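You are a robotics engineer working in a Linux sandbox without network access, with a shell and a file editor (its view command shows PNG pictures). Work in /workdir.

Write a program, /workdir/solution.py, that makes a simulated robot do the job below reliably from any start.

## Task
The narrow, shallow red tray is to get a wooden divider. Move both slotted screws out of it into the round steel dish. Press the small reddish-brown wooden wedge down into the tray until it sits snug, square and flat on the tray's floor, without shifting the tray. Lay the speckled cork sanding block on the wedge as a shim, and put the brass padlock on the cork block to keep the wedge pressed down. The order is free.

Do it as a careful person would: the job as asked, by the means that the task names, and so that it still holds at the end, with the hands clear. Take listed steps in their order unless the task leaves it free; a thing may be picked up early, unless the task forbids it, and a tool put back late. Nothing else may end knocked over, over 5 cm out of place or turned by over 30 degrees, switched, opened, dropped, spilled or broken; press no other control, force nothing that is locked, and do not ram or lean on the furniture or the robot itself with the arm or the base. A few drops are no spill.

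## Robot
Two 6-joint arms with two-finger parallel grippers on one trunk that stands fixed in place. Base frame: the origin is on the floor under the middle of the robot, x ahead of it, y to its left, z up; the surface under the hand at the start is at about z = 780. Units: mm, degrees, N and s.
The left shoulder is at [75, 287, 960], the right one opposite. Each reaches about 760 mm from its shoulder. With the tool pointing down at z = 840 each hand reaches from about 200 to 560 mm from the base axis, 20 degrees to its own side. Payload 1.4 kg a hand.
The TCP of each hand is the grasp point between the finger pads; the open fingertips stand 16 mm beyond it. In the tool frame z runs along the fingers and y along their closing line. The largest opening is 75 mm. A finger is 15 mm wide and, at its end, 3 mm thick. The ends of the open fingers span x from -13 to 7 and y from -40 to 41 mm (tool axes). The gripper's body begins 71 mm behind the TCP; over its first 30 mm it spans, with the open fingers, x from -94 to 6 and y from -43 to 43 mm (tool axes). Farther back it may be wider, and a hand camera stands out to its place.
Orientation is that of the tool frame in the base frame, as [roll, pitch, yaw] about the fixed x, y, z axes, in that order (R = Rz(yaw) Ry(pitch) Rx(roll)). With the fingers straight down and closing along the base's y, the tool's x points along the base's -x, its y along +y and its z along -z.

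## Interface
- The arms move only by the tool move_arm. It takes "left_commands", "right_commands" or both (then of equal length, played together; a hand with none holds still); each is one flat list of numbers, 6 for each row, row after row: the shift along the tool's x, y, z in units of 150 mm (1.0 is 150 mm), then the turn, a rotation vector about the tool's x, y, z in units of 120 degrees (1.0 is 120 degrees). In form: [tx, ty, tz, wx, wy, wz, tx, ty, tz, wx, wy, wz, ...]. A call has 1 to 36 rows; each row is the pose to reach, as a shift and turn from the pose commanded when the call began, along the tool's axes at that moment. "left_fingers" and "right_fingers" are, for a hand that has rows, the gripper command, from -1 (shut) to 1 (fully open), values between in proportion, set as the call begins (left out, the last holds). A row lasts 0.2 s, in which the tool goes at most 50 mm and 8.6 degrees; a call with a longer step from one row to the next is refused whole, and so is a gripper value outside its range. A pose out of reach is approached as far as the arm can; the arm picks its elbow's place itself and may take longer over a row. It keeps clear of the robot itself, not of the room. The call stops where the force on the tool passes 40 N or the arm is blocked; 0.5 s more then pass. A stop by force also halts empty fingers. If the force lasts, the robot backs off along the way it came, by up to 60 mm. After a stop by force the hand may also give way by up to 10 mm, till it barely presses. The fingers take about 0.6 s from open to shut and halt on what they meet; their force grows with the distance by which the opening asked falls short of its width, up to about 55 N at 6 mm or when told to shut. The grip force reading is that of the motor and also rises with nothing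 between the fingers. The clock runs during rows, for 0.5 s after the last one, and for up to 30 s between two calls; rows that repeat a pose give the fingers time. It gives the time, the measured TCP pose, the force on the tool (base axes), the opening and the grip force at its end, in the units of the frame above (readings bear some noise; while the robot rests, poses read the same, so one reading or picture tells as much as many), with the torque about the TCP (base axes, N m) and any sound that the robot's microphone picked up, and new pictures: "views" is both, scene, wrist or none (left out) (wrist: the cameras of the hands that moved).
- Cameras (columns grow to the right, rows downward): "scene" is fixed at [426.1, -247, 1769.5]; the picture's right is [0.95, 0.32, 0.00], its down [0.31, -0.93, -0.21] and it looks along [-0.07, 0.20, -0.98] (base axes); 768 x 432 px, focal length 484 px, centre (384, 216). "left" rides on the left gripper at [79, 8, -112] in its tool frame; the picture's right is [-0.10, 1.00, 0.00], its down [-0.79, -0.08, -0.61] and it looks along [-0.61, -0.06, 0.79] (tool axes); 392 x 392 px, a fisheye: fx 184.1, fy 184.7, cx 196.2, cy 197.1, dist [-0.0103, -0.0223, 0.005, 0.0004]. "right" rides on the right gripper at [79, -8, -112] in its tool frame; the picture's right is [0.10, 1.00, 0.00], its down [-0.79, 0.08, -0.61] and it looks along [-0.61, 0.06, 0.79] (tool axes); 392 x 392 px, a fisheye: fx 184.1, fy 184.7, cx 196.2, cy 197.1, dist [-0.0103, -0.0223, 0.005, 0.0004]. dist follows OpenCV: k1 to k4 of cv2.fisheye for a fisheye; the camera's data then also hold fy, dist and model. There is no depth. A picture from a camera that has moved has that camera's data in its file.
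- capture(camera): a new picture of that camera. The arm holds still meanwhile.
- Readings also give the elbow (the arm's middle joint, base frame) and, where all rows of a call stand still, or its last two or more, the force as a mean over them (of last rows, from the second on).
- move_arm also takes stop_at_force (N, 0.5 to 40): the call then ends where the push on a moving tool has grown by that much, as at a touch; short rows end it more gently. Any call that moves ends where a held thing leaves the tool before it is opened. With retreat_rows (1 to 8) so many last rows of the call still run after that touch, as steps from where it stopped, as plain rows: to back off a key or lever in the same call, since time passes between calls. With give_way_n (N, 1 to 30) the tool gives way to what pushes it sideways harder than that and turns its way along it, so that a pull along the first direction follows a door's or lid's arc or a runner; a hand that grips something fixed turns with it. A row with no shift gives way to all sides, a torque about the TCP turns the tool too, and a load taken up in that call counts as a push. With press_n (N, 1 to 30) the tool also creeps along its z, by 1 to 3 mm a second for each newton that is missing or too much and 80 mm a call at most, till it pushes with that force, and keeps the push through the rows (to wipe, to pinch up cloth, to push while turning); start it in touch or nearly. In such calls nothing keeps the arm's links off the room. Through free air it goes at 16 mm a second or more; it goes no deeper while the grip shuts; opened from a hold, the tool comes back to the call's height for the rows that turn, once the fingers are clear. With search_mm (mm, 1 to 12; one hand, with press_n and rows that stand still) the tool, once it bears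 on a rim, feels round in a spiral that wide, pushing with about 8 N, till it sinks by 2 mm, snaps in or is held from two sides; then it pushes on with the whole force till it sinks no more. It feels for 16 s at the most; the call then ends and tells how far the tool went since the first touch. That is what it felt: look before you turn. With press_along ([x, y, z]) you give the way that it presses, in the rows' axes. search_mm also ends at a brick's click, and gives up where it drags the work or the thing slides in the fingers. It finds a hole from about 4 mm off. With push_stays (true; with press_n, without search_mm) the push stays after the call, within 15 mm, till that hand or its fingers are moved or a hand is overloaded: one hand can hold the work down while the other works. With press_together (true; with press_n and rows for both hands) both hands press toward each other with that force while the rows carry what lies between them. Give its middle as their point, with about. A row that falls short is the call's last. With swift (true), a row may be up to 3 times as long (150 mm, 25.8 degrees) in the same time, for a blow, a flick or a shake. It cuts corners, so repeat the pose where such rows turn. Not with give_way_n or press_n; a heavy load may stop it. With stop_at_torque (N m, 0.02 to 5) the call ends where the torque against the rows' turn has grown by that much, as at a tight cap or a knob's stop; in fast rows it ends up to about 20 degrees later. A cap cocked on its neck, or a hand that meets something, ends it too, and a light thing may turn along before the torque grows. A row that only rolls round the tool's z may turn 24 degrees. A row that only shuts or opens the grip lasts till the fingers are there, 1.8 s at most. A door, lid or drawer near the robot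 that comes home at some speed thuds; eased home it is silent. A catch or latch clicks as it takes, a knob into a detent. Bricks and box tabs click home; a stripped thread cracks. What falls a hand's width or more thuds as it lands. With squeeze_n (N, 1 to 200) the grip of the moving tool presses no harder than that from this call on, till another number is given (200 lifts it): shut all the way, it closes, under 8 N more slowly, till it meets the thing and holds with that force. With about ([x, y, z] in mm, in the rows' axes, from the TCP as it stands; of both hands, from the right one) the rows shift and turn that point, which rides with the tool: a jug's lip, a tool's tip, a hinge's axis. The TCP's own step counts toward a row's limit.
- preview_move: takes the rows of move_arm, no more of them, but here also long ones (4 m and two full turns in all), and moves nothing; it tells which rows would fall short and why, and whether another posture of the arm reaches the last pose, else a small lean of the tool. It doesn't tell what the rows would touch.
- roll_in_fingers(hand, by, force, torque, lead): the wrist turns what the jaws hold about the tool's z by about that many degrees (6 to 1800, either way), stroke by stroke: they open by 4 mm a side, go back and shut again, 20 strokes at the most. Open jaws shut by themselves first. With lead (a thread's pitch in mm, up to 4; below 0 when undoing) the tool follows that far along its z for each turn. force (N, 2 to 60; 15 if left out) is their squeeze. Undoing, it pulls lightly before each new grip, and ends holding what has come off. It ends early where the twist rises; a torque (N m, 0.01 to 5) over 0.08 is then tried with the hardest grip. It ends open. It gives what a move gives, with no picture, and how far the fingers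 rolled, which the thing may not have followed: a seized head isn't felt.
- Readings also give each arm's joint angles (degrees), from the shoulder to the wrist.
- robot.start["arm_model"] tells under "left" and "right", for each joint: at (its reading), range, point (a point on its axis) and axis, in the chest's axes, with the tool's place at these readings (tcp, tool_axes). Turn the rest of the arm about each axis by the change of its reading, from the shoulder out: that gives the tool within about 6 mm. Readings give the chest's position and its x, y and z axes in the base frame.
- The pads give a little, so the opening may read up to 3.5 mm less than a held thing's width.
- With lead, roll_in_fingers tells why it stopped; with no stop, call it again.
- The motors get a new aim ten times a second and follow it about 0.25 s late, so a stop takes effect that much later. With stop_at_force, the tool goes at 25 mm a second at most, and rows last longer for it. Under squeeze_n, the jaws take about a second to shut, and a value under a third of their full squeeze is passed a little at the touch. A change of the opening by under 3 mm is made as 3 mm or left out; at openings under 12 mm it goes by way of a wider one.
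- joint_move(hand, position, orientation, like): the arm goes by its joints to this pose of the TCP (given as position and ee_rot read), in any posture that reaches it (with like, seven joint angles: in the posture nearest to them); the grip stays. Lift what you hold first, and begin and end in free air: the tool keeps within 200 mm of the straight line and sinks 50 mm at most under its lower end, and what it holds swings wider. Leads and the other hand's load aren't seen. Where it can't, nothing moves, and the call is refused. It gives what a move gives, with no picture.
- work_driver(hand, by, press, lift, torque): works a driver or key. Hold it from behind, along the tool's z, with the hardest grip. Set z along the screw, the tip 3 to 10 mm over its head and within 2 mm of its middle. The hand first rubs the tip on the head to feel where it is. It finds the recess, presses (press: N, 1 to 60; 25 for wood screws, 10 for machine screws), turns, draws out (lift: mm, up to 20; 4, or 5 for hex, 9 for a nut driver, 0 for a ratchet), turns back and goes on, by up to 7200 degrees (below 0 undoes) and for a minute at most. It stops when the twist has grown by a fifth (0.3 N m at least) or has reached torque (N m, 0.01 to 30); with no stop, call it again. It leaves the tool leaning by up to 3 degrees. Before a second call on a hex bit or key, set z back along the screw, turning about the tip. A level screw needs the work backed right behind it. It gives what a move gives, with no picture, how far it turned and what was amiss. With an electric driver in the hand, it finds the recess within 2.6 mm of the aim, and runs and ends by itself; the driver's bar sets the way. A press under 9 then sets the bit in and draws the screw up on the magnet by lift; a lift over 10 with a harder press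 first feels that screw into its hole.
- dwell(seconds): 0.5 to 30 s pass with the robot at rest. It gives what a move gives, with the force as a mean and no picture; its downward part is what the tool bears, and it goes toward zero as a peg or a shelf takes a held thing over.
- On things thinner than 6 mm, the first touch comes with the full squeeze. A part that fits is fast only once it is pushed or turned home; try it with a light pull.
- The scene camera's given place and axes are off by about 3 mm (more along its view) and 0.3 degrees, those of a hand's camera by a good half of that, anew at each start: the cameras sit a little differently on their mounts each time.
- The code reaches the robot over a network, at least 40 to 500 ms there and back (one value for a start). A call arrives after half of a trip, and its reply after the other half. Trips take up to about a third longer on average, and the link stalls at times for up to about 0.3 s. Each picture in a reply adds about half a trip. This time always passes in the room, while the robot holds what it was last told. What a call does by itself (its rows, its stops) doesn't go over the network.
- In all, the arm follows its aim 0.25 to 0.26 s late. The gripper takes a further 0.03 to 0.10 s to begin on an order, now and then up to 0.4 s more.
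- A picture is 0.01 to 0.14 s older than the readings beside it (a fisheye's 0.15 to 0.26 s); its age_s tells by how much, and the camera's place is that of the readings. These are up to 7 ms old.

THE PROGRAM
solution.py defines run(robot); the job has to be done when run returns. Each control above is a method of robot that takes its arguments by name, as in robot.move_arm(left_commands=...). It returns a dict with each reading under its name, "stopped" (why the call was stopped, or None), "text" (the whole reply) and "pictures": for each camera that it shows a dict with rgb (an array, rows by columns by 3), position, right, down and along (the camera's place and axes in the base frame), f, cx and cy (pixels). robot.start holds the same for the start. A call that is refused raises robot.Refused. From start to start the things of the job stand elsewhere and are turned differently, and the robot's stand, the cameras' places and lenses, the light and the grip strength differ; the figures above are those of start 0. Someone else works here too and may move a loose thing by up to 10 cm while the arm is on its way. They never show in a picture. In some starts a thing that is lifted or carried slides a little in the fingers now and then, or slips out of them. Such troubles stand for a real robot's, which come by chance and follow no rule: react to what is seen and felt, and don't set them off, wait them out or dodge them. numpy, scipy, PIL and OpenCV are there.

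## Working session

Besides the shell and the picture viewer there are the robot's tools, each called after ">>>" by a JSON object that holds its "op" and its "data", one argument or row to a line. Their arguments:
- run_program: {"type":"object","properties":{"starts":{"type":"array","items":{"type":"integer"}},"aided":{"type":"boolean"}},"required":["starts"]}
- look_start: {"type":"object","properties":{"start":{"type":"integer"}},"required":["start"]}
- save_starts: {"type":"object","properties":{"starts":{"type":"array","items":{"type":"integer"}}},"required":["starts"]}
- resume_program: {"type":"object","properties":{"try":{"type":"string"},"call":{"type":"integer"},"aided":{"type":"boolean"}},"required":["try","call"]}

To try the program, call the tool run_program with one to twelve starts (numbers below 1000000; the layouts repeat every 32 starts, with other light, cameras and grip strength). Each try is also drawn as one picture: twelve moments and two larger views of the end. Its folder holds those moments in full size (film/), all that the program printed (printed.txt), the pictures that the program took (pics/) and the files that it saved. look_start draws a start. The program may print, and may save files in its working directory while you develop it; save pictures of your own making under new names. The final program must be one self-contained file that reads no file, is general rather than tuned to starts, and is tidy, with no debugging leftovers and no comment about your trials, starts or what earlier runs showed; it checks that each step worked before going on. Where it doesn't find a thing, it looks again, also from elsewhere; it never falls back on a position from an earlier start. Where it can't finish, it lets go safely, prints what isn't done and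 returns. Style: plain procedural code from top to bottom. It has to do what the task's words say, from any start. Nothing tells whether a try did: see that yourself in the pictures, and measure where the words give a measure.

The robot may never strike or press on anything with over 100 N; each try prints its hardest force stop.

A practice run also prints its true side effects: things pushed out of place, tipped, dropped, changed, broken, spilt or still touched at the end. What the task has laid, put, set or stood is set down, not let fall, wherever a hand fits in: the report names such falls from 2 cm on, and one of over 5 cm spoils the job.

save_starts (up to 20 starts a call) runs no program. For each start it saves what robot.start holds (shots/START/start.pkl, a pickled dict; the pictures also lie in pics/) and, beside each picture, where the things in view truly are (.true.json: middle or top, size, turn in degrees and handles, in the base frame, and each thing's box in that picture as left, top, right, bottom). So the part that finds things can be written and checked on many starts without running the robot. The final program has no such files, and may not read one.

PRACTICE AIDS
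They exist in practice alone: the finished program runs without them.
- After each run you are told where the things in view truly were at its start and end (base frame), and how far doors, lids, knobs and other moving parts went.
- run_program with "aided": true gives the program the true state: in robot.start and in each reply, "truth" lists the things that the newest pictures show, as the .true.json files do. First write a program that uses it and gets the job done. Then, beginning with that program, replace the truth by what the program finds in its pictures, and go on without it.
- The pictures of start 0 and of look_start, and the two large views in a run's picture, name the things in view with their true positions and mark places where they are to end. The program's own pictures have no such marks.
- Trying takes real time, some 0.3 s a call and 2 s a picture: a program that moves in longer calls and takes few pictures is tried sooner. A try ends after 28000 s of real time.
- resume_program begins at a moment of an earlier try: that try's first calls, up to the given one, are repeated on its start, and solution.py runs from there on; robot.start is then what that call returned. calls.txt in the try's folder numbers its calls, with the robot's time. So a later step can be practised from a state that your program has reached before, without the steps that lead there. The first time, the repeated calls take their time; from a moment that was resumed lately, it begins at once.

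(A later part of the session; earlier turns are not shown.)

```bash
cd /workdir; wc -l src/*.py; cat src/a_geom.py src/b_see.py
```

```text
  139 src/a_geom.py
  377 src/b_see.py
  142 src/c_arm.py
   49 src/d_hand.py
  197 src/e_map.py
  199 src/f_plan.py
   96 src/g_move.py
  161 src/h_find.py
  164 src/i_hand.py
  127 src/j_job.py
 1651 total
import itertools

import cv2
import numpy as np
from scipy.spatial.transform import Rotation

# Units are mm and degrees. A pose is a 4 x 4 matrix in the base frame.
BENCH = 780.0
UP = np.array([0.0, 0.0, 1.0])


# ---------------------------------------------------------------- geometry

def turn(vector):
    return cv2.Rodrigues(np.radians(np.asarray(vector, float)))[0]


def turn_of(matrix):
    return Rotation.from_matrix(matrix).as_rotvec(degrees=True)


def pose(position=(0, 0, 0), yaw=0.0, axes=None):
    result = np.eye(4)
    result[:3, :3] = turn(UP * yaw) if axes is None else axes
    result[:3, 3] = position
    return result


def yaw_of(frame):
    return np.degrees(np.arctan2(frame[1, 0] - frame[0, 1], frame[0, 0] + frame[1, 1]))


def wrap(angle, period=360.0):
    return (angle + period / 2) % period - period / 2


def carry(frame, points):
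    return np.asarray(points, float) @ frame[:3, :3].T + frame[:3, 3]


def nudged(frame, change):
    """The pose shifted by change[:3] and turned about its own origin by change[3:]."""
    return pose(frame[:3, 3] + change[:3], axes=turn(change[3:]) @ frame[:3, :3])


def lifted(frame, height):
    return pose(frame[:3, 3] + UP * height, axes=frame[:3, :3])


def tilt_of(frame):
    return np.degrees(np.arccos(np.clip(frame[2, 2], -1, 1)))


def apart(frame, other):
    """The level distance between two poses."""
    return np.linalg.norm(frame[:2, 3] - other[:2, 3])


def change_between(old, new):
    return np.r_[new[:3, 3] - old[:3, 3], turn_of(new[:3, :3] @ old[:3, :3].T)]


def unit(vectors):
    return vectors / np.maximum(np.linalg.norm(vectors, axis=-1, keepdims=True), 1e-9)


# ---------------------------------------------------------------- shapes of the things

def rectangle(length, width, x=0.0, y=0.0):
    return np.array([[-1, -1], [1, -1], [1, 1], [-1, 1]]) * [length / 2, width / 2] + [x, y]


def circle(radius, count=24):
    angles = np.arange(count) * 2 * np.pi / count
    return radius * np.c_[np.cos(angles), np.sin(angles)]


def level(outline, z):
    return np.c_[outline, np.full(len(outline), float(z))]


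def solid(outline, low, high):
    """A convex prism as the half spaces normal . point <= offset."""
    along = unit(np.roll(outline, -1, 0) - outline)
    sides = np.c_[along[:, 1], -along[:, 0], np.zeros(len(outline))]
    return np.vstack([sides, UP, -UP]), np.r_[(sides[:, :2] * outline).sum(1), high, -low]


def edge_pieces(start, end, face, other_face, crease, step, trim=1.0):
    """An edge cut in pieces: middle, half length, both faces' normals, and whether it shows inside the outline."""
    length = np.linalg.norm(end - start)
    count = max(1, int(round((length - 2 * trim) / step)))
    half = (end - start) / length * (length - 2 * trim) / count / 2
    first = start + (end - start) / length * trim
    return [np.r_[first + half * (2 * i + 1), half, face, other_face, crease] for i in range(count)]


def prism(outline, height, step, rounding=0.0, creases=False, blur=0.7):
    """A shape with upright sides. Blur is by how many pixels a piece of its edges may be misjudged."""
    sides, trim = solid(outline, 0, 0)[0][:-2], 1 + rounding
    top, foot = level(outline, height / 2), level(outline, -height / 2)
    edges = []
    for i in range(len(outline)):
        j = (i + 1) % len(outline)
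        edges += edge_pieces(top[i], top[j], sides[i], UP, creases, step, trim)
        edges += edge_pieces(foot[i], foot[j], sides[i], -UP, creases, step, trim)
        edges += edge_pieces(foot[j], top[j], sides[i], sides[j], creases, step, trim)
    return {"outline": outline, "height": height, "edges": np.array(edges), "corners": np.vstack([top, foot]),
            "solids": [solid(outline, -height / 2, height / 2)], "rounding": rounding, "blur": blur}


def make_shapes():
    tray = prism(rectangle(130, 70), 12, 8, rounding=1.0)
    tray["solids"] = [solid(rectangle(130, 70), -6, -2)]
    for wall in (rectangle(130, 3, 0, 33.5), rectangle(130, 3, 0, -33.5),
                 rectangle(3, 70, 63.5, 0), rectangle(3, 70, -63.5, 0)):
        tray["solids"].append(solid(wall, -6, 6))

    dish = prism(circle(55), 20, 14)
    rim = dish["edges"][dish["edges"][:, 11] > 0.5]
    rim[:, 6:9], rim[:, 9:12] = UP + 0.01 * rim[:, 6:9], 0.01 * rim[:, 6:9] - UP
    dish.update(edges=rim, corners=level(circle(55), 10))

    wedge = prism(np.array([[-29, -22.5], [21, -11.5], [29, 17.5], [-17, 22.5]]), 18, 6, creases=True)

    cork = prism(rectangle(110, 62), 30, 11, rounding=4.0, blur=1.3)

    padlock = prism(rectangle(40, 35), 15, 6, rounding=2.5, blur=0.9)
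    bow = np.radians(np.arange(0, 181, 30))
    padlock["shackle"] = level(np.vstack([[[12, 21], [12, 26], [-12, 21], [-12, 26]],
                                          np.c_[12 * np.cos(bow), 30 + 12 * np.sin(bow)]]), 0)
    padlock["solids"].append(solid(rectangle(32, 28, 0, 31), -4, 4))

    screw = prism(circle(5, 6), 13, 6)
    screw["rings"] = [level(circle(radius, 12), z) for radius, z in ((5, 6.5), (2, 3), (2, -6.5))]
    return {"tray": tray, "dish": dish, "wedge": wedge, "cork": cork, "padlock": padlock, "screw": screw}


SHAPES = make_shapes()


# ---------------------------------------------------------------- pictures

FINE = (3, 2, 2, 1.5, 1.5)
COARSE = (12, 9, 7, 5, 5, 4) + FINE


def project(view, points):
    """Pixels of points given in the base frame."""
    frame = view["pose"]
    x, y, z = np.moveaxis((np.asarray(points, float) - frame[:3, 3]) @ frame[:3, :3], -1, 0)
    if view["dist"] is None:
        scale = 1 / np.maximum(z, 1e-3)
    else:
        radius = np.hypot(x, y) + 1e-9
        angle = np.arctan2(radius, z)
        scale = angle * np.polyval(np.r_[view["dist"][::-1], 1], np.minimum(angle, 1.6) ** 2) / radius
    return np.stack([x * scale, y * scale], -1) * view["focal"] + view["centre"]


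def rays(view, pixels):
    """Directions in the base frame along which pixels look."""
    flat = (np.asarray(pixels, float) - view["centre"]) / view["focal"]
    if view["dist"] is None:
        local = np.concatenate([flat, np.ones(flat.shape[:-1] + (1,))], -1)
    else:
        radius = np.linalg.norm(flat, axis=-1, keepdims=True)
        angle = radius
        for _ in range(6):
            angle = radius / np.polyval(np.r_[view["dist"][::-1], 1], np.minimum(angle, 1.6) ** 2)
        local = np.concatenate([unit(flat) * np.sin(angle), np.cos(angle)], -1)
    return unit(local @ view["pose"][:3, :3].T)


def on_plane(view, pixels, z):
    origin, ways = view["pose"][:3, 3], rays(view, pixels)
    return origin + ways * ((z - origin[2]) / np.minimum(ways[..., 2:], -1e-3))


def sample(image, pixels):
    flat = np.clip(pixels, -10, 5000).astype(np.float32).reshape(-1, pixels.shape[-2], 2)
    values = cv2.remap(image, flat, None, cv2.INTER_LINEAR)
    return values.reshape(pixels.shape[:-1] + image.shape[2:])


def ramp(values, zero, one):
    return np.clip((values - zero) / (one - zero), 0, 1)


def bench_grid(step, z=BENCH):
    x, y = np.meshgrid(np.arange(150, 800, step), np.arange(-560, 560, step))
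    return np.stack([x, y, np.full(x.shape, z)], -1).astype(float)


def speckle_of(rgb):
    """How much the brightness varies in all directions at once. Wood grain and edges vary in one only."""
    down, right = np.gradient(cv2.GaussianBlur(np.log(rgb.mean(-1) + 20), (0, 0), 0.7))
    limit = np.minimum(1, 0.05 / (np.hypot(down, right) + 1e-6)) ** 2
    a, b, c = [cv2.GaussianBlur(part * limit, (0, 0), 1.6) for part in (right * right, right * down, down * down)]
    return np.sqrt(np.maximum((a + c) / 2 - np.hypot((a - c) / 2, b), 0))


def oddness_of(rgb):
    """How much a pixel differs from its surroundings, in tint above all."""
    smooth = cv2.GaussianBlur(rgb, (0, 0), 0.6)
    change = np.log(smooth + 15) - np.log(cv2.medianBlur(smooth.astype(np.uint8), 17) + 15.0)
    light = change.mean(-1)
    return np.linalg.norm(change - light[..., None], axis=-1) + 0.4 * abs(light)


def lens_of(picture, frame=None):
    if frame is None:
        frame = pose(picture["position"], axes=np.array([picture[k] for k in ("right", "down", "along")]).T)
    return {"pose": frame, "dist": None if picture.get("dist") is None else np.asarray(picture["dist"], float),
            "focal": np.array([picture["f"], picture.get("fy", picture["f"])], float),
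            "centre": np.array([picture["cx"], picture["cy"]], float) - 0.5}


def make_view(picture, frame=None, covered=None):
    """A picture with its colours taken relative to the bench's wood, and a map of likeness for each material."""
    view = lens_of(picture, frame)
    rgb = view["rgb"] = np.asarray(picture["rgb"], np.float32)
    rows, columns = np.indices(rgb.shape[:2])
    free = np.ones(rgb.shape[:2], bool)
    if view["dist"] is not None:
        free = np.hypot(columns - view["centre"][0], rows - view["centre"][1]) < min(rgb.shape[:2]) / 2 - 5
    if covered is not None:
        free &= ~covered
    view["free"] = free.astype(np.float32)

    smooth = cv2.GaussianBlur(rgb, (0, 0), 0.8)
    logs = np.log(smooth + 8)
    red, yellow = logs[..., 0] - logs[..., 1], logs[..., 1] - logs[..., 2]
    spots = on_plane(view, np.stack([columns, rows], -1), BENCH)
    wood = free & (abs(spots[..., 0] - 550) < 350) & (abs(spots[..., 1]) < 500)
    wood &= (red > 0.06) & (red < 0.32) & (yellow > 0.1) & (yellow < 0.42) & (smooth[..., 0] > 50)
    bench = np.median(smooth[wood], 0) if wood.sum() > 200 else np.array([170.0, 140.0, 108.0])

    light = logs.mean(-1) - np.log(bench + 8).mean()
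    red, yellow = red - np.log((bench[0] + 8) / (bench[1] + 8)), yellow - np.log((bench[1] + 8) / (bench[2] + 8))
    rose, rich = red - 0.6 * yellow, yellow + 0.6 * red
    plain = (wood & (abs(rose) < 0.035) & (abs(rich) < 0.1)).astype(np.float32)
    share = cv2.blur(plain, (81, 81)) + 0.05
    rose, rich = [(tint - cv2.blur(tint * plain, (81, 81)) / share).astype(np.float32) for tint in (rose, rich)]
    speckle = speckle_of(rgb)
    speckle = ramp(speckle - 1.3 * np.median(speckle[plain > 0] if plain.any() else 0.006), 0.005, 0.012)
    lit = ramp(light, -1.4, -0.9)
    steel = ramp(rich, -0.12, -0.24) * ramp(abs(rose), 0.2, 0.1) * ramp(rich, -0.65, -0.5)
    blue = smooth / bench @ [-0.45, -0.55, 1] / ((smooth / bench).mean(-1) + 0.05)
    view["like"] = {
        "tray": ramp(rose, 0.3, 0.55) * ramp(light, -2, -1.6),
        "dish": steel * lit,
        "wedge": ramp(rose, 0.02, 0.05) * ramp(rose, 0.4, 0.25) * ramp(rich, -0.14, -0.06) * lit,
        "cork": np.maximum(ramp(rich, 0.04, 0.12), speckle * ramp(rich, -0.1, -0.03)) * ramp(rose, 0.3, 0.2) * lit,
        "padlock": np.maximum(ramp(rose, -0.035, -0.075) * ramp(rich, -0.3, -0.2) * lit,
                              np.maximum(ramp(smooth[..., :2].min(-1), 225, 245), ramp(light, 0.45, 0.6))),
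        "shackle": steel,
        "screw": ((ramp(blue, 0, 0.4) + ramp(oddness_of(rgb), 0.06, 0.35)) / 2).astype(np.float32),
        "bench": plain}
    mix = np.array([[1 / 3, 1 / 3, 1 / 3], [4, -6.4, 2.4], [1.2, 0.8, -2]])
    view["colour"] = (cv2.GaussianBlur(rgb, (0, 0), 0.6) / bench @ mix.T).astype(np.float32)
    return view


def hidden(points, eye, name, things):
    """Which of the points have another thing between them and the eye."""
    blocked = np.zeros(len(points), bool)
    for other, frame in things.items():
        if other == name:
            continue
        inverse = np.linalg.inv(frame)
        start = carry(inverse, eye)
        ways = carry(inverse, points) - start
        for normals, offsets in SHAPES[other]["solids"]:
            slope, room = ways @ normals.T, offsets + 1.0 - normals @ start
            at = room / np.where(abs(slope) < 1e-9, 1e-9, slope)
            enter = np.where(slope < 0, at, 0).max(1)
            leave = np.where(slope >= 0, at, 1).min(1)
            blocked |= (enter < leave) & (enter < 0.99)
    return blocked


def seen_edges(view, name, frame, things):
    """The pieces of a thing's edges that the view shows: places, pixels, half lengths, outward normals,
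    and which of them are on its outline."""
    shape, eye = SHAPES[name], view["pose"][:3, 3]
    edges = shape["edges"]
    towards = carry(np.linalg.inv(frame), eye) - edges[:, :3]
    faces = edges[:, 6:9] + edges[:, 9:12]
    first, second = (towards * edges[:, 6:9]).sum(1) > 0, (towards * edges[:, 9:12]).sum(1) > 0
    outward = unit(np.cross(edges[:, 3:6], towards))
    outward *= np.where((outward * faces).sum(1) < 0, -1, 1)[:, None]
    middles = edges[:, :3] + shape["rounding"] * (outward - faces)
    points = carry(frame, middles)
    pixels = project(view, points)
    half = project(view, carry(frame, middles + edges[:, 3:6])) - pixels
    normal = unit(half[:, ::-1] * [1, -1])
    normal *= np.where(((project(view, carry(frame, middles + outward)) - pixels) * normal).sum(1) < 0, -1, 1)[:, None]
    keep = ((first ^ second) | (first & second & (edges[:, 12] > 0))) & (np.linalg.norm(half, axis=1) > 0.15)
    keep[keep] = ~hidden(points[keep], eye, name, things)
    return points[keep], pixels[keep], half[keep], normal[keep], (first ^ second)[keep]


def profiles(view, image, pixels, half, normal, offsets):
    """The image's values across each piece of edge, and where the view is free there."""
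    along = np.array([-0.8, -0.4, 0, 0.4, 0.8])
    spots = (pixels[:, None, None] + half[:, None, None] * along[:, None, None]
             + normal[:, None, None] * offsets[:, None])
    return sample(image, spots).mean(1), sample(view["free"], spots).min(1) > 0.99


def region_offsets(view, name, pixels, half, normal, reach):
    """How far along its normal the thing's material ends at each piece, with a weight."""
    offsets = np.arange(-reach - 4, reach + 4.1)
    like, free = profiles(view, view["like"][name], pixels, half, normal, offsets)
    sums, seen = np.cumsum(like, 1), np.cumsum(free, 1)
    step = (2 * sums[:, 4:-4] - sums[:, :-8] - sums[:, 8:]) / 4 * (seen[:, 8:] - seen[:, :-8] == 8)
    best = (step * np.exp(-0.5 * (offsets[4:-4] / reach) ** 2)).argmax(1)
    return offsets[4:-4][best] + 0.5, ramp(step[np.arange(len(best)), best], 0.15, 0.6), free.mean(1) > 0.5


def edge_offsets(view, pixels, half, normal, reach):
    """How far along its normal the colour steps at each piece, with a weight that is zero where no edge is seen."""
    offsets = np.arange(-reach - 1.25, reach + 1.3, 0.25)
    colour, free = profiles(view, view["colour"], pixels, half, normal, offsets)
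    offsets, strength, free = offsets[3:-3], np.linalg.norm(colour[:, 6:] - colour[:, :-6], axis=-1), free.all(1)
    peak = np.zeros(strength.shape, bool)
    peak[:, 1:-1] = (strength[:, 1:-1] >= strength[:, :-2]) & (strength[:, 1:-1] > strength[:, 2:])
    merit = peak * np.sqrt(strength) * np.exp(-0.5 * (offsets / reach) ** 2)
    best, rows = np.clip(merit.argmax(1), 1, len(offsets) - 2), np.arange(len(pixels))
    before, top, after = strength[rows, best - 1], strength[rows, best], strength[rows, best + 1]
    fine = np.clip(0.5 * (before - after) / np.minimum(before - 2 * top + after, -1e-6), -1, 1)
    return offsets[best] + 0.25 * fine, ramp(top, 0.04, 0.2) * (merit.max(1) > 0) * free, free


def pixel_slopes(view, points, normal):
    """Pixels that a point moves along its normal for each mm along x, y and z."""
    moved = project(view, points[:, None] + 0.1 * np.eye(3)) - project(view, points)[:, None]
    return (moved * normal[:, None]).sum(-1) / 0.1


def fit(view, things, names, doubt, pivot=None, held=None, shifts=None, reaches=FINE):
    """Moves the camera about pivot, and the named things, until their edges lie on the picture's.

    Doubt is the covariance of these changes, six for the camera and six for each thing. The held thing moves with
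    the camera. Shifts are pixels by which things are already known to be off. Gives the new view and things, the
    changes with the doubt that remains, and for each thing the share of its visible edges that were met and how
    many these are.
    """
    firmness = np.linalg.inv(doubt + 1e-6 * np.eye(len(doubt)))
    anchor = pose(view["pose"][:3, 3] if pivot is None else pivot)
    change = np.zeros(len(doubt))
    now, placed, met = dict(view), dict(things), {name: (0.0, 0) for name in names}
    targets = {n: project(view, carry(things[n], SHAPES[n]["corners"].mean(0))) + s for n, s in (shifts or {}).items()}
    for reach in [None] * 2 * bool(targets) + list(reaches):
        known, pull = firmness.copy(), -firmness @ change
        for index, name in enumerate(names):
            if reach is None:
                if name not in targets:
                    continue
                points, normal = carry(placed[name], [SHAPES[name]["corners"].mean(0)] * 2), np.eye(2)
                miss, weight = targets[name] - project(now, points[0]), np.full(2, 0.3)
            else:
                points, pixels, half, normal, outline = seen_edges(now, name, placed[name], placed)
                if not len(points):
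                    continue
                if reach > 4:
                    miss, weight, free = region_offsets(now, name, pixels, half, normal, reach)
                    weight = weight * outline / 2 ** 2
                else:
                    miss, weight, free = edge_offsets(now, pixels, half, normal, reach)
                    blur = SHAPES[name]["blur"]
                    met[name] = (((abs(miss) < 0.3 + blur) * np.sqrt(weight)).sum() / max(free.sum(), 1), free.sum())
                    weight = weight / blur ** 2
                weight = weight * np.minimum(np.linalg.norm(half, axis=1) / 2, 1) / (1 + (miss / (0.5 * reach)) ** 2) ** 2
            slope = pixel_slopes(now, points, normal)
            rows = np.zeros((len(points), len(change)))
            rows[:, 6 * index + 6:6 * index + 12] = np.c_[slope, np.radians(np.cross(points - placed[name][:3, 3], slope))]
            if name != held:
                rows[:, :6] = -np.c_[slope, np.radians(np.cross(points - anchor[:3, 3] - change[:3], slope))]
            known += (rows.T * weight) @ rows
            pull += (rows.T * weight) @ miss
        change += np.linalg.solve(known, pull)
        motion = nudged(anchor, change[:6]) @ np.linalg.inv(anchor)
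        now["pose"] = motion @ view["pose"]
        for index, name in enumerate(names):
            placed[name] = nudged(things[name], change[6 * index + 6:6 * index + 12])
            if name == held:
                placed[name] = motion @ placed[name]
    return {"view": now, "things": placed, "change": change, "doubt": np.linalg.inv(known), "met": met}


def spread(*deviations):
    return np.diag(np.concatenate(deviations) ** 2.0)


def likeness(view, name, frame, things, shifts):
    """How well the thing fits the picture, from 0 to about 1, at each of these shifts in pixels."""
    points, pixels, half, normal, outline = seen_edges(view, name, frame, things)
    if outline.sum() < 4:
        return np.zeros(len(shifts))

    def mean_at(image, spots, least):
        spots = spots + shifts[:, None]
        free = sample(view["free"], spots)
        return (sample(image, spots) * free).sum(1) / np.maximum(free.sum(1), least * spots.shape[1])

    shape = SHAPES[name]
    top = level(shape["outline"][::max(1, len(shape["outline"]) // 8)], shape["height"] / 2)
    face = carry(frame, np.vstack([top * [k, k, 1] for k in (0.25, 0.6)] + [(top + np.roll(top, 1, 0)) * [0.35, 0.35, 0.5]]))
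    face = face[~hidden(face, view["pose"][:3, 3], name, things)]
    like, margin, edge_share = view["like"][name], *((2.0, 0.25) if name == "cork" else (1.0, 0.4))
    within = mean_at(like, np.vstack([(pixels - 1.5 * margin * normal)[outline], project(view, face)]), 0.5)
    around = mean_at(like, (pixels + 2.5 * margin * normal)[outline], 0.5)
    spots = pixels + shifts[:, None]
    step = np.linalg.norm(sample(view["colour"], spots + normal) - sample(view["colour"], spots - normal), axis=-1)
    free = sample(view["free"], spots)
    edges = (ramp(step, 0.04, 0.25) * free).sum(1) / np.maximum(free.sum(1), 0.5 * len(pixels))
    score = (1 - edge_share) * (within - around) + edge_share * edges
    if name == "padlock":
        score = 0.75 * score + 0.25 * mean_at(view["like"]["shackle"], project(view, carry(frame, shape["shackle"])), 0.5)
    return score


def pixel_grid(reach, step=1.0):
    line = np.arange(-round(reach / step), round(reach / step) + 1) * step
    return np.stack(np.meshgrid(line, line), -1).reshape(-1, 2)


def best_shift(view, name, frame, things, reach):
    shifts = pixel_grid(reach, max(1.0, reach / 12))
    scores = likeness(view, name, frame, things, shifts)
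    shifts = shifts[scores.argmax()] + pixel_grid(2, 0.5)
    scores = likeness(view, name, frame, things, shifts)
    return scores.max(), shifts[scores.argmax()]


def blobs(view, name, z, near, radius, count):
    """Places on the plane z, within the arms' reach, where a patch of the thing's colour and size stands out."""
    grid = bench_grid(3, z)
    pixels = project(view, grid)
    like = sample(view["like"][name] * view["free"], pixels)
    size = max(3.0, np.sqrt(cv2.contourArea(SHAPES[name]["outline"].astype(np.float32))) / 3)
    score = cv2.GaussianBlur(like, (0, 0), 0.3 * size) - cv2.GaussianBlur(like, (0, 0), 0.8 * size)
    score[np.hypot(grid[..., 0] - 75, abs(grid[..., 1]) - 287) > 700] = 0
    if near is not None:
        score[np.linalg.norm(grid[..., :2] - near[:2], axis=-1) > radius] = 0
    peaks = (score == cv2.dilate(score, np.ones((int(size) | 1, int(size) | 1)))) & (score > 0.08)
    return grid[peaks][np.argsort(-score[peaks])[:count]]


FLAT = np.array([1, 1, 0, 0, 0, 1.0])
YAW_RANGE = {"tray": 180, "dish": 1, "wedge": 360, "cork": 180, "padlock": 360}


def refine(view, name, frame, things, deviations, reaches):
    """Fits one thing alone. Gives its likeness and its pose."""
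    frame = fit(view, {**things, name: frame}, [name], spread(np.zeros(6), deviations), reaches=reaches)["things"][name]
    return likeness(view, name, frame, things, np.zeros((1, 2)))[0], frame


def search(view, name, things, near=None, radius=0.0, floor=BENCH):
    """Likely poses for a thing that lies flat on the plane floor, each with its likeness."""
    z = floor + SHAPES[name]["height"] / 2
    found = []
    for spot in blobs(view, name, z, near, radius, 6):
        middle = project(view, spot)
        scale = view["focal"][0] / np.linalg.norm(spot - view["pose"][:3, 3])
        reach = scale * (9 if name in ("wedge", "padlock") else 18)
        shifts = pixel_grid(reach, max(1.0, reach / 6))
        trials = []
        for yaw in range(0, YAW_RANGE[name], 10):
            scores = likeness(view, name, pose(spot, yaw), things, shifts)
            trials.append((scores.max(), pose(on_plane(view, middle + shifts[scores.argmax()], z), yaw)))
        for score, frame in sorted(trials, key=lambda trial: -trial[0])[:5]:
            if score > 0.2:
                found.append(refine(view, name, frame, things, 10 * FLAT, (5, 5) + FINE))
    for score, frame in sorted(found, key=lambda trial: -trial[0])[:3]:
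        for _ in range(2):
            found.append(refine(view, name, frame, things, 15 * FLAT, (18, 15) + COARSE))
            frame = found[-1][1]
    return found


def screw_at(spot, floor, axis=None):
    """A screw that stands head up on the plane floor, or lies there with its head towards the yaw axis."""
    if axis is None:
        return pose([spot[0], spot[1], floor + 6.5])
    return pose([spot[0], spot[1], floor + 3.4], axes=turn(UP * axis) @ turn([0, 77, 0]))


def match_screw(view, frame, reach):
    """Shifts a screw's pose, by up to reach mm on its level, to where its outline fits the picture best."""
    middle = project(view, frame[:3, 3])
    step = 0.4 * view["focal"][0] / np.linalg.norm(frame[:3, 3] - view["pose"][:3, 3])
    head, neck, tip = [(project(view, carry(frame, ring)) - middle) / step + 30 for ring in SHAPES["screw"]["rings"]]
    outline = np.zeros((61, 61), np.float32)
    for part in (np.vstack([head, neck]), np.vstack([neck, tip])):
        cv2.fillConvexPoly(outline, cv2.convexHull((16 * part).round().astype(np.int32)), 1, shift=4)
    outline = cv2.GaussianBlur(outline, (0, 0), 1 / step)
    slack = int(reach / 0.4)
    spots = middle + step * pixel_grid(30 + slack).reshape(61 + 2 * slack, -1, 2)
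    patch = sample(view["like"]["screw"] * view["free"], spots)
    scores = cv2.matchTemplate(patch, outline, cv2.TM_CCOEFF_NORMED)
    scores *= ramp(cv2.matchTemplate(patch, outline - outline.mean(), cv2.TM_CCORR) / outline.var() / outline.size, 0.1, 0.4)
    _, score, _, best = cv2.minMaxLoc(scores)
    return score, pose(on_plane(view, middle + step * (np.array(best) - slack), frame[2, 3]), axes=frame[:3, :3])


def search_screw(view, spot, floor, reach):
    """The best of the ways in which a screw may rest near this spot, and how well it fits."""
    standing = screw_at(spot, floor)
    score, frame = match_screw(view, standing, reach)
    trials = [(score + 0.03, frame), match_screw(view, standing @ pose(axes=turn([180, 0, 0])), reach)]
    trials += [match_screw(view, screw_at(spot, floor, axis), reach) for axis in range(0, 360, 15)]
    return max(trials, key=lambda trial: trial[0])
```

```bash
cd /workdir; cat src/c_arm.py src/d_hand.py src/e_map.py
```

```text
# ---------------------------------------------------------------- the arms

SHOULDER_OUT, UPPER_ARM, FOREARM, WRIST_LINK = 20.0, 264.0, 252.2, 73.7
WRIST_TO_TCP = np.array([44.0, 0.0, 166.5])
LOWEST, HIGHEST = np.array([[-140, -80, 15, -74, -85, -116], [165, 110, 155, 101, 85, 116]])
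BACKLASH = 0.16
STIFFNESS = np.radians([80, 80, 80, 10, 10, 10])  # N m for each degree by which a joint trails its aim


def joints_for(arm, frames):
    """Joint angles for tool poses (azimuth, shoulder, elbow, pitch, swing, roll)."""
    frames = np.asarray(frames).reshape(-1, 4, 4)
    wrist = frames[:, :3, 3] - frames[:, :3, :3] @ WRIST_TO_TCP - arm["base"]
    azimuth = np.arctan2(wrist[:, 1], wrist[:, 0])
    local = Rotation.from_rotvec(-azimuth[:, None] * UP) * Rotation.from_matrix(frames[:, :3, :3])
    pitch, swing, roll = local.as_euler("YXZ").T
    pitch = pitch % (2 * np.pi)
    out = np.hypot(wrist[:, 0], wrist[:, 1]) - SHOULDER_OUT - WRIST_LINK * np.sin(pitch)
    rise = wrist[:, 2] - WRIST_LINK * np.cos(pitch)
    span = np.hypot(out, rise)
    elbow = np.arccos(np.clip((span ** 2 - UPPER_ARM ** 2 - FOREARM ** 2) / (2 * UPPER_ARM * FOREARM), -1, 1))
    shoulder = np.arctan2(out, rise) - np.arctan2(FOREARM * np.sin(elbow), UPPER_ARM + FOREARM * np.cos(elbow))
    return np.degrees(np.c_[azimuth, shoulder, elbow, pitch - shoulder - elbow, swing, roll])


def spare_of(joints):
    """How far joint angles keep from the arm's limits, roughly in mm at the tool."""
    return (np.minimum(joints - LOWEST, HIGHEST - joints) * [3, 3, 0.8, 3, 3, 2]).min(-1)


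def within_limits(joints):
    """The nearest joint angles that the arm can hold. With its elbow straight it would settle slowly, or jam."""
    bend = np.maximum(LOWEST[2] - joints[:, 2], 0)
    return np.clip(joints + np.outer(bend, [0, -0.49, 1, -0.51, 0, 0]), LOWEST, HIGHEST)


def links_at(arm, joints):
    """The tool's pose at these joint angles, each joint's axis, and a point on it."""
    axes, point, spins, points = np.eye(3), arm["base"], [], []
    links = ([SHOULDER_OUT, 0, 0], UP * UPPER_ARM, UP * FOREARM, UP * WRIST_LINK, np.zeros(3), WRIST_TO_TCP)
    for angle, index, link in zip(joints, (2, 1, 1, 1, 0, 2), links):
        spins.append(axes[:, index])
        points.append(point)
        axes = axes @ turn(np.eye(3)[index] * angle)
        point = point + axes @ link
    return pose(point, axes=axes), np.array(spins), np.array(points)


def tool_at(arm, joints):
    return links_at(arm, joints)[0]


def slopes_at(arm, joints):
    """How the tool shifts and turns for a degree of each joint."""
    tool, spins, points = links_at(arm, joints)
    return np.c_[np.radians(np.cross(spins, tool[:3, 3] - points)), spins].T


def tool_pose(position, heading, lean):
    """Fingers down, the camera behind them as seen along heading, and the tips leaning that way by lean."""
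    return pose(position, axes=turn(UP * heading) @ turn([0, 180 - lean, 0]))


def play_at(joints):
    """How far each joint trails its aim. The shoulder's friction grows with its load."""
    return np.array([0.15 + BACKLASH, 0.45 + 0.5 * np.sin(np.radians(max(joints[1], 0))), 0.3, 0.22, 0.28, 0.27])


def note_readings(arm, reply, turned_at=None):
    """Takes the joints from a reply. The first joint's link trails its motor by the backlash."""
    hand = arm["hand"]
    axes = Rotation.from_euler("xyz", reply[hand + "_ee_rot"], degrees=True).as_matrix()
    joints = joints_for(arm, pose(reply[hand + "_position"], axes=axes))[0]
    link = arm.get("joints", joints)[0] if turned_at is None else turned_at
    joints[0] = np.clip(link, joints[0] - BACKLASH, joints[0] + BACKLASH)
    arm.update(joints=joints, gap=reply[hand + "_finger_gap"],
               force=np.array(reply.get(hand + "_mean force", reply[hand + "_wrist_force"])))


def new_arm(start, hand):
    base = np.array(start["arm_model"][hand]["point"][0]) * [1, 1, 0] + start["chest position"]
    arm = {"hand": hand, "base": base, "lag": np.zeros(6), "held": None}
    note_readings(arm, start)
    return arm


def send(robot, arm, aims, hold=2, fingers=None, **options):
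    """Plays joint aims as rows, and keeps track of how far each joint's aim is ahead of it."""
    hand = arm["hand"]
    path = [arm["joints"] + arm["lag"]]
    for aim in aims:
        step = change_between(tool_at(arm, path[-1]), tool_at(arm, aim))
        parts = int(max(np.linalg.norm(step[:3]) / 40, np.linalg.norm(step[3:]) / 7)) + 1
        path += list(np.linspace(path[-1], aim, parts + 1)[1:])
    path += [path[-1]] * hold
    if fingers is not None:
        options[hand + "_fingers"] = float(np.clip(fingers / 37.5 - 1, -1, 1))
    done, reply = 0, {"stopped": None}
    while done < len(path) - 1 and not reply["stopped"]:
        origin, rows = np.linalg.inv(tool_at(arm, path[done])), []
        for aim in path[done + 1:done + 33]:
            local = origin @ tool_at(arm, aim)
            rows += [*(local[:3, 3] / 150), *(turn_of(local[:3, :3]) / 120)]
        done += len(rows) // 6
        reply = robot.move_arm(**{hand + "_commands": [float(value) for value in rows]},
                               **{**options, "views": options.get("views", "none") if done == len(path) - 1 else "none"})
    far = [aim[0] for aim in path[1:] if abs(aim[0] - path[-1][0]) > 1]
    note_readings(arm, reply, far[-1] if far and not reply["stopped"] else None)
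    arm["lag"] = np.zeros(6) if reply["stopped"] else path[-1] - arm["joints"]
    return reply


def follow(robot, arm, frames, touching=False, **options):
    """Takes the tool's reading through these poses, aiming each joint ahead by what its friction holds back."""
    path = within_limits(joints_for(arm, frames))
    now, way, aims = arm["joints"], np.zeros(6), []
    for joints in path:
        moving = abs(joints - now) > 0.06
        way, now = np.where(moving, np.sign(joints - now), way), np.where(moving, joints, now)
        aims.append(now + way * play_at(joints))
    before = arm["joints"]
    reply = send(robot, arm, aims, hold=2 if path[-4:, 2].min() > 25 else 6, **options)
    if not (reply["stopped"] or touching):
        # What the joints that slid trail beyond their friction is a drift of the aim, mostly a shift.
        slid = (way != 0) & ((abs(arm["joints"] - before) > 0.2) | (np.ptp(path, axis=0) > 1))
        to_joints = np.linalg.inv(slopes_at(arm, arm["joints"]))
        drift = to_joints @ np.diag([1.2, 1.2, 1.2, 0.1, 0.1, 0.1]) ** 2 @ to_joints.T
        play = way * play_at(arm["joints"])
        noise = drift[np.ix_(slid, slid)] + 0.2 ** 2 * np.eye(slid.sum())
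        arm["lag"] -= drift[:, slid] @ np.linalg.solve(noise, (arm["lag"] - play)[slid])
        arm["lag"][slid] = np.clip(arm["lag"], play - 0.6, play + 0.6)[slid]
    return reply


def give_of(arm):
    """How far each joint's aim has to be ahead for a newton of push straight down, and the mm that the tool would
    sink by that in free air. Merely aiming the tool lower would let the soft wrist skid."""
    sinking = -slopes_at(arm, arm["joints"])[2]
    give = np.degrees(sinking) / 1000 / STIFFNESS
    return give, sinking @ give


# ---------------------------------------------------------------- the hands' cameras

# Sections of a finger in the tool frame: z, x of its back edge, thickness.
FINGER = np.array([[16, -4.5, 3.2], [14, -5.6, 4.0], [10, -9.5, 4.5], [6, -12.7, 5.3], [2.5, -16.2, 5.9],
                   [-2.5, -19.5, 6.8], [-7, -22.1, 7.5], [-11, -24.7, 8.7], [-15, -26.9, 10.2], [-19.5, -29.9, 12.2],
                   [-24, -33.1, 14.0], [-28, -35.4, 15.8], [-36, -40, 19.1], [-44, -44.6, 22.5], [-56, -52, 26], [-71, -60, 27]])
FINGER_FRONT = 5.0


def finger_corners(gap, side):
    """For each section of one finger its corners: inner back, inner front, outer front, outer back."""
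    z, back, thick = FINGER.T
    front, inner = np.full(len(z), FINGER_FRONT), np.full(len(z), gap / 2)
    return np.stack([np.c_[x, side * y, z] for x, y in
                     ((back, inner), (front, inner), (front, inner + thick), (back, inner + 0.3 * thick))], 1)


def open_fingers():
    edges = []
    for side in (1, -1):
        corners = finger_corners(75, side)
        for line in (corners[:12, 0], corners[:14, 2]):
            for start, end in zip(line, line[1:]):
                edges += edge_pieces(start, end, [1, 0, 0], [-1, 0, 0], False, 100, 0)
    return {"edges": np.array(edges), "corners": np.zeros((1, 3)), "solids": [], "rounding": 0.0, "blur": 0.5}


SHAPES["fingers"] = open_fingers()


def camera_mount(picture, tool):
    """Where the camera sits on the tool, from the outline of the open fingers in its picture."""
    view = fit(make_view(picture), {"fingers": tool}, ["fingers"], spread([2, 2, 2, 0.2, 0.2, 0.2], np.zeros(6)),
               reaches=(4,) + FINE)["view"]
    return np.linalg.inv(tool) @ view["pose"]


def hand_view(picture, tool, mount, gap):
    """The view of a hand's camera, with the hand's own parts masked."""
    lens = lens_of(picture, mount)
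    covered = np.zeros(np.shape(picture["rgb"])[:2], np.uint8)
    for side in (1, -1):
        pixels = project(lens, finger_corners(gap, side))
        for near, far in zip(pixels, pixels[1:]):
            cv2.fillConvexPoly(covered, cv2.convexHull(np.vstack([near, far]).round().astype(np.int32)), 1)
    covered[int(project(lens, [-5, 0, -58])[1]):] = 1
    return make_view(picture, tool @ mount, cv2.dilate(covered, np.ones((3, 3))) > 0)


# ---------------------------------------------------------------- the map

# The map holds the things' poses, the scene camera's pose and each arm's error, with one covariance for them all.
# An arm's error is made of offsets of its joints, a shift in the tool frame, a shift and a turn of its base,
# and a remainder that wanders as the arm changes its posture.
THINGS = ("tray", "dish", "cork", "wedge", "padlock")
ARM_DOUBT = np.array([0.1, 0.5, 0.5, 2.5, 1.2, 0.85, 1, 1, 4.6, 9.5, 2, 2, 0.5, 0.5, 0.5, 1, 1, 1, 0.3, 0.3, 0.3])
WANDER = np.repeat([1.0, 0.37], 3)
SLOTS = dict(zip(("scene", "left", "right") + THINGS, np.split(np.arange(78), [6, 27, 48, 54, 60, 66, 72])))
SLIDING = spread([0.7, 0.1, 0.7, 0.15, 0.8, 0.15])  # how a held thing may move in the tool frame between two looks
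ROUGH = np.array([12, 12, 0, 0, 0, 10.0])
TRAY_FLOOR = DISH_FLOOR = BENCH + 4
RESTS_ON = {"screw": "tray", "wedge": "tray", "cork": "wedge", "padlock": "cork"}
GOES_TO = {**RESTS_ON, "screw": "dish"}
RESTS_AT = {"screw": TRAY_FLOOR, "wedge": TRAY_FLOOR, "cork": TRAY_FLOOR + 18, "padlock": TRAY_FLOOR + 48}


def new_world(robot):
    start = robot.start
    world = {"robot": robot, "arms": {}, "things": {}, "scene": lens_of(start["pictures"]["scene"])["pose"],
             "other screws": [], "in dish": [], "trail": [], "mistakes": [], "pressed": False,
             "doubt": spread([3, 3, 5, 0.3, 0.3, 0.3], ARM_DOUBT, ARM_DOUBT, np.zeros(30))}
    for hand in ("left", "right"):
        arm = world["arms"][hand] = new_arm(start, hand)
        arm.update(mount=camera_mount(start["pictures"][hand], tool_at(arm, arm["joints"])), error=np.zeros(21), seen_at=arm["joints"])
    return world


def error_slopes(arm, joints):
    """How each part of an arm's error moves its tool."""
    tool, zero, one = tool_at(arm, joints), np.zeros((3, 3)), np.eye(3)
    lever = np.radians(np.cross(one, tool[:3, 3] - arm["base"])).T
    return np.hstack([slopes_at(arm, joints), np.block([[tool[:3, :3], one, lever], [zero, zero, one]]), np.eye(6)])


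def true_tool(arm, joints=None):
    """Where the tool truly is, now or at these readings of the joints."""
    joints = arm["joints"] if joints is None else joints
    return nudged(tool_at(arm, joints), error_slopes(arm, joints) @ arm["error"])


def reading_for(arm, frame):
    """What the arm has to read for its tool to be truly at this pose."""
    reading = frame
    for _ in range(3):
        error = error_slopes(arm, joints_for(arm, reading)[0]) @ arm["error"]
        reading = pose(frame[:3, 3] - error[:3], axes=turn(-error[3:]) @ frame[:3, :3])
    return reading


def enter(world, name, frame, deviations=ROUGH):
    """Puts a thing on the map, forgetting where it was."""
    world["things"][name] = frame
    if name in SLOTS:
        slot = SLOTS[name]
        world["doubt"][slot] = world["doubt"][:, slot] = 0
        world["doubt"][slot, slot] = np.square(deviations)


def is_within(frame, other, name, margin=0.0):
    """Whether the pose is over the outline of the named thing, which lies at other."""
    spot = carry(np.linalg.inv(other), frame[:3, 3])
    return cv2.pointPolygonTest(SHAPES[name]["outline"].astype(np.float32), spot[:2].tolist(), True) > -margin


def expected_shift(world, view, camera, pivot, name):
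    """The covariance, in pixels, of where a thing shows in the view."""
    points = np.tile(world["things"][name][:3, 3], (2, 1))
    slope = pixel_slopes(view, points, np.eye(2))
    rows = -np.c_[slope, np.radians(np.cross(points - pivot, slope))] @ camera
    rows[:, SLOTS[name][:3]] += slope
    return rows @ world["doubt"] @ rows.T + 2.0 ** 2 * np.eye(2)


def is_in_view(view, name, things):
    """Whether enough of a thing would show, near and steeply enough, to tell where it is."""
    way = view["pose"][:3, 3] - things[name][:3, 3]
    distance = np.linalg.norm(way)
    if view["dist"] is not None and (distance > 400 or way[2] < 0.2 * distance):
        return False
    pixels = seen_edges(view, name, things[name], things)[1]
    return len(pixels) >= 8 and sample(view["free"], pixels).sum() >= 7


def observe(world, view, camera, pivot, held=None):
    """Corrects the map by a view. Camera tells how the map's unknowns move that view about pivot, and held names a
    thing that moves with it. Gives the corrected view, with the poses of the things that it confirms."""
    things = {name: world["things"][name] for name in THINGS if name in world["things"]}
    shifts, moved = {}, set()
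    for name, frame in things.items():
        if not is_in_view(view, name, things):
            continue
        doubt = 16 * np.eye(2) if name == held else expected_shift(world, view, camera, pivot, name)
        score, shift = best_shift(view, name, frame, things, min(30, 3.5 * np.sqrt(np.linalg.eigvalsh(doubt)[1])))
        if score > 0.42:
            shifts[name] = shift

    def fit_all(loose):
        """Fits the things in view, supposing that the loose ones may have been moved."""
        doubt = world["doubt"].copy()
        for name in loose:
            doubt[SLOTS[name], SLOTS[name]] += (np.full(6, 4) if name == held else 4 * FLAT) ** 2
        rows = np.vstack([camera] + [np.eye(78)[SLOTS[name]] for name in shifts])
        prior = rows @ doubt @ rows.T + spread(*[[0.2, 0.2, 0.15, 0.07, 0.07, 0.15]] * (len(shifts) + 1))
        return doubt, rows, prior, fit(view, things, list(shifts), prior, pivot, held, shifts, COARSE)

    tried = set()
    while shifts:
        names = list(shifts)
        doubt, rows, prior, result = fit_all(moved)
        trace(world, "fit", view=view, result=result, prior=prior, shifts=dict(shifts))
        met = {name: share for name, (share, _) in result["met"].items()}
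        surprise = result["change"] * np.linalg.solve(prior, result["change"])
        worst = min(names, key=met.get)
        poor = [name for name in names if met[name] < 0.85 and name not in tried | moved]
        if poor:
            worst = min(poor, key=met.get)
            tried.add(worst)
            if fit_all(moved | {worst})[3]["met"][worst][0] > max(met[worst] + 0.13, 0.5):
                moved.add(worst)
        elif met[worst] <= 0.5:
            del shifts[worst]
            moved.discard(worst)
        elif surprise.sum() > 50 and not moved >= set(names):
            moved.add(max(set(names) - moved, key=lambda name: surprise.reshape(-1, 6)[names.index(name) + 1].sum()))
        else:
            break
    else:
        return {**view, "seen": {}}

    world["doubt"] = doubt
    gain = world["doubt"] @ rows.T @ np.linalg.inv(prior)
    world["doubt"] -= gain @ (prior - result["doubt"]) @ gain.T
    world["doubt"] = (world["doubt"] + world["doubt"].T) / 2
    change = gain @ result["change"]
    world["scene"] = nudged(world["scene"], change[SLOTS["scene"]])
    for hand, arm in world["arms"].items():
        arm["error"] = arm["error"] + change[SLOTS[hand]]
    for name in set(THINGS) & set(world["things"]):
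        world["things"][name] = nudged(world["things"][name], change[SLOTS[name]])
        world["doubt"][SLOTS[name], SLOTS[name]] += (0.2 * FLAT) ** 2 * (name in names)
    return {**result["view"], "seen": {name: result["things"][name] for name in names}}


def look_from_above(world, picture=None):
    picture = picture or world["robot"].capture(camera="scene")["pictures"]["scene"]
    view = make_view(picture, world["scene"])
    return {**observe(world, view, np.eye(78)[SLOTS["scene"]], world["scene"][:3, 3]), "picture": picture, "arm": None}


def notice_slide(world, arm, view):
    """Looks whether the held thing has slid far along the pads, or turned between them."""
    name, tool = arm["held"], true_tool(arm)
    frame, things = tool @ arm["in_hand"], {other: world["things"][other] for other in THINGS if other in world["things"]}
    score = refine(view, name, frame, things, np.ones(6), FINE)[0]
    if score < 0.75:
        starts = [nudged(frame, np.r_[0, 0, 0, angle * tool[:3, 1]]) for angle in (0, -12, 12, -24, 24)]
        best, slid = max((refine(view, name, start, things, np.full(6, 3), COARSE) for start in starts), key=lambda trial: trial[0])
        if best > max(score + 0.15, 0.65):
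            trace(world, "slid", score=score, best=best, change=change_between(frame, slid))
            arm.update(in_hand=np.linalg.inv(tool) @ slid, slack=spread(np.full(6, 2)))


def look(world, arm, picture=None):
    """Corrects the map, and the pose of what the hand holds, by a picture of that hand's camera."""
    hand = arm["hand"]
    picture = picture or world["robot"].capture(camera=hand)["pictures"][hand]
    travelled = np.linalg.norm((arm["joints"] - arm["seen_at"]) * [1, 1, 0.7, 0.5, 0.7, 0.5])
    world["doubt"][SLOTS[hand][-6:], SLOTS[hand][-6:]] += WANDER ** 2 * (travelled / 50 + 0.1)
    arm["seen_at"] = arm["joints"]
    camera = np.zeros((6, 78))
    camera[:, SLOTS[hand]] = error_slopes(arm, arm["joints"])
    tool = true_tool(arm)
    held, axes = arm["held"], np.kron(np.eye(2), tool[:3, :3])
    view = hand_view(picture, tool, arm["mount"], arm["gap"])
    if held in ("wedge", "cork"):
        notice_slide(world, arm, view)
    if held in THINGS:
        enter(world, held, tool @ arm["in_hand"])
        world["doubt"][np.ix_(SLOTS[held], SLOTS[held])] = axes @ (arm["slack"] + SLIDING) @ axes.T
    view = observe(world, view, camera, tool[:3, 3], held)
    if held in view["seen"]:
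        arm["in_hand"] = arm["mount"] @ np.linalg.inv(view["pose"]) @ view["seen"][held]
        arm["slack"] = axes.T @ world["doubt"][np.ix_(SLOTS[held], SLOTS[held])] @ axes
    world["things"].pop(held, None)
    trace(world, "look", arm=arm, view=view)
    return {**view, "picture": picture, "arm": arm}


def look_again(world, view):
    """Reads a view's picture anew, for things that have been put on the map since."""
    if view["arm"] is None:
        view.update(look_from_above(world, view["picture"]))
    else:
        view.update(look(world, view["arm"], view["picture"]))
```

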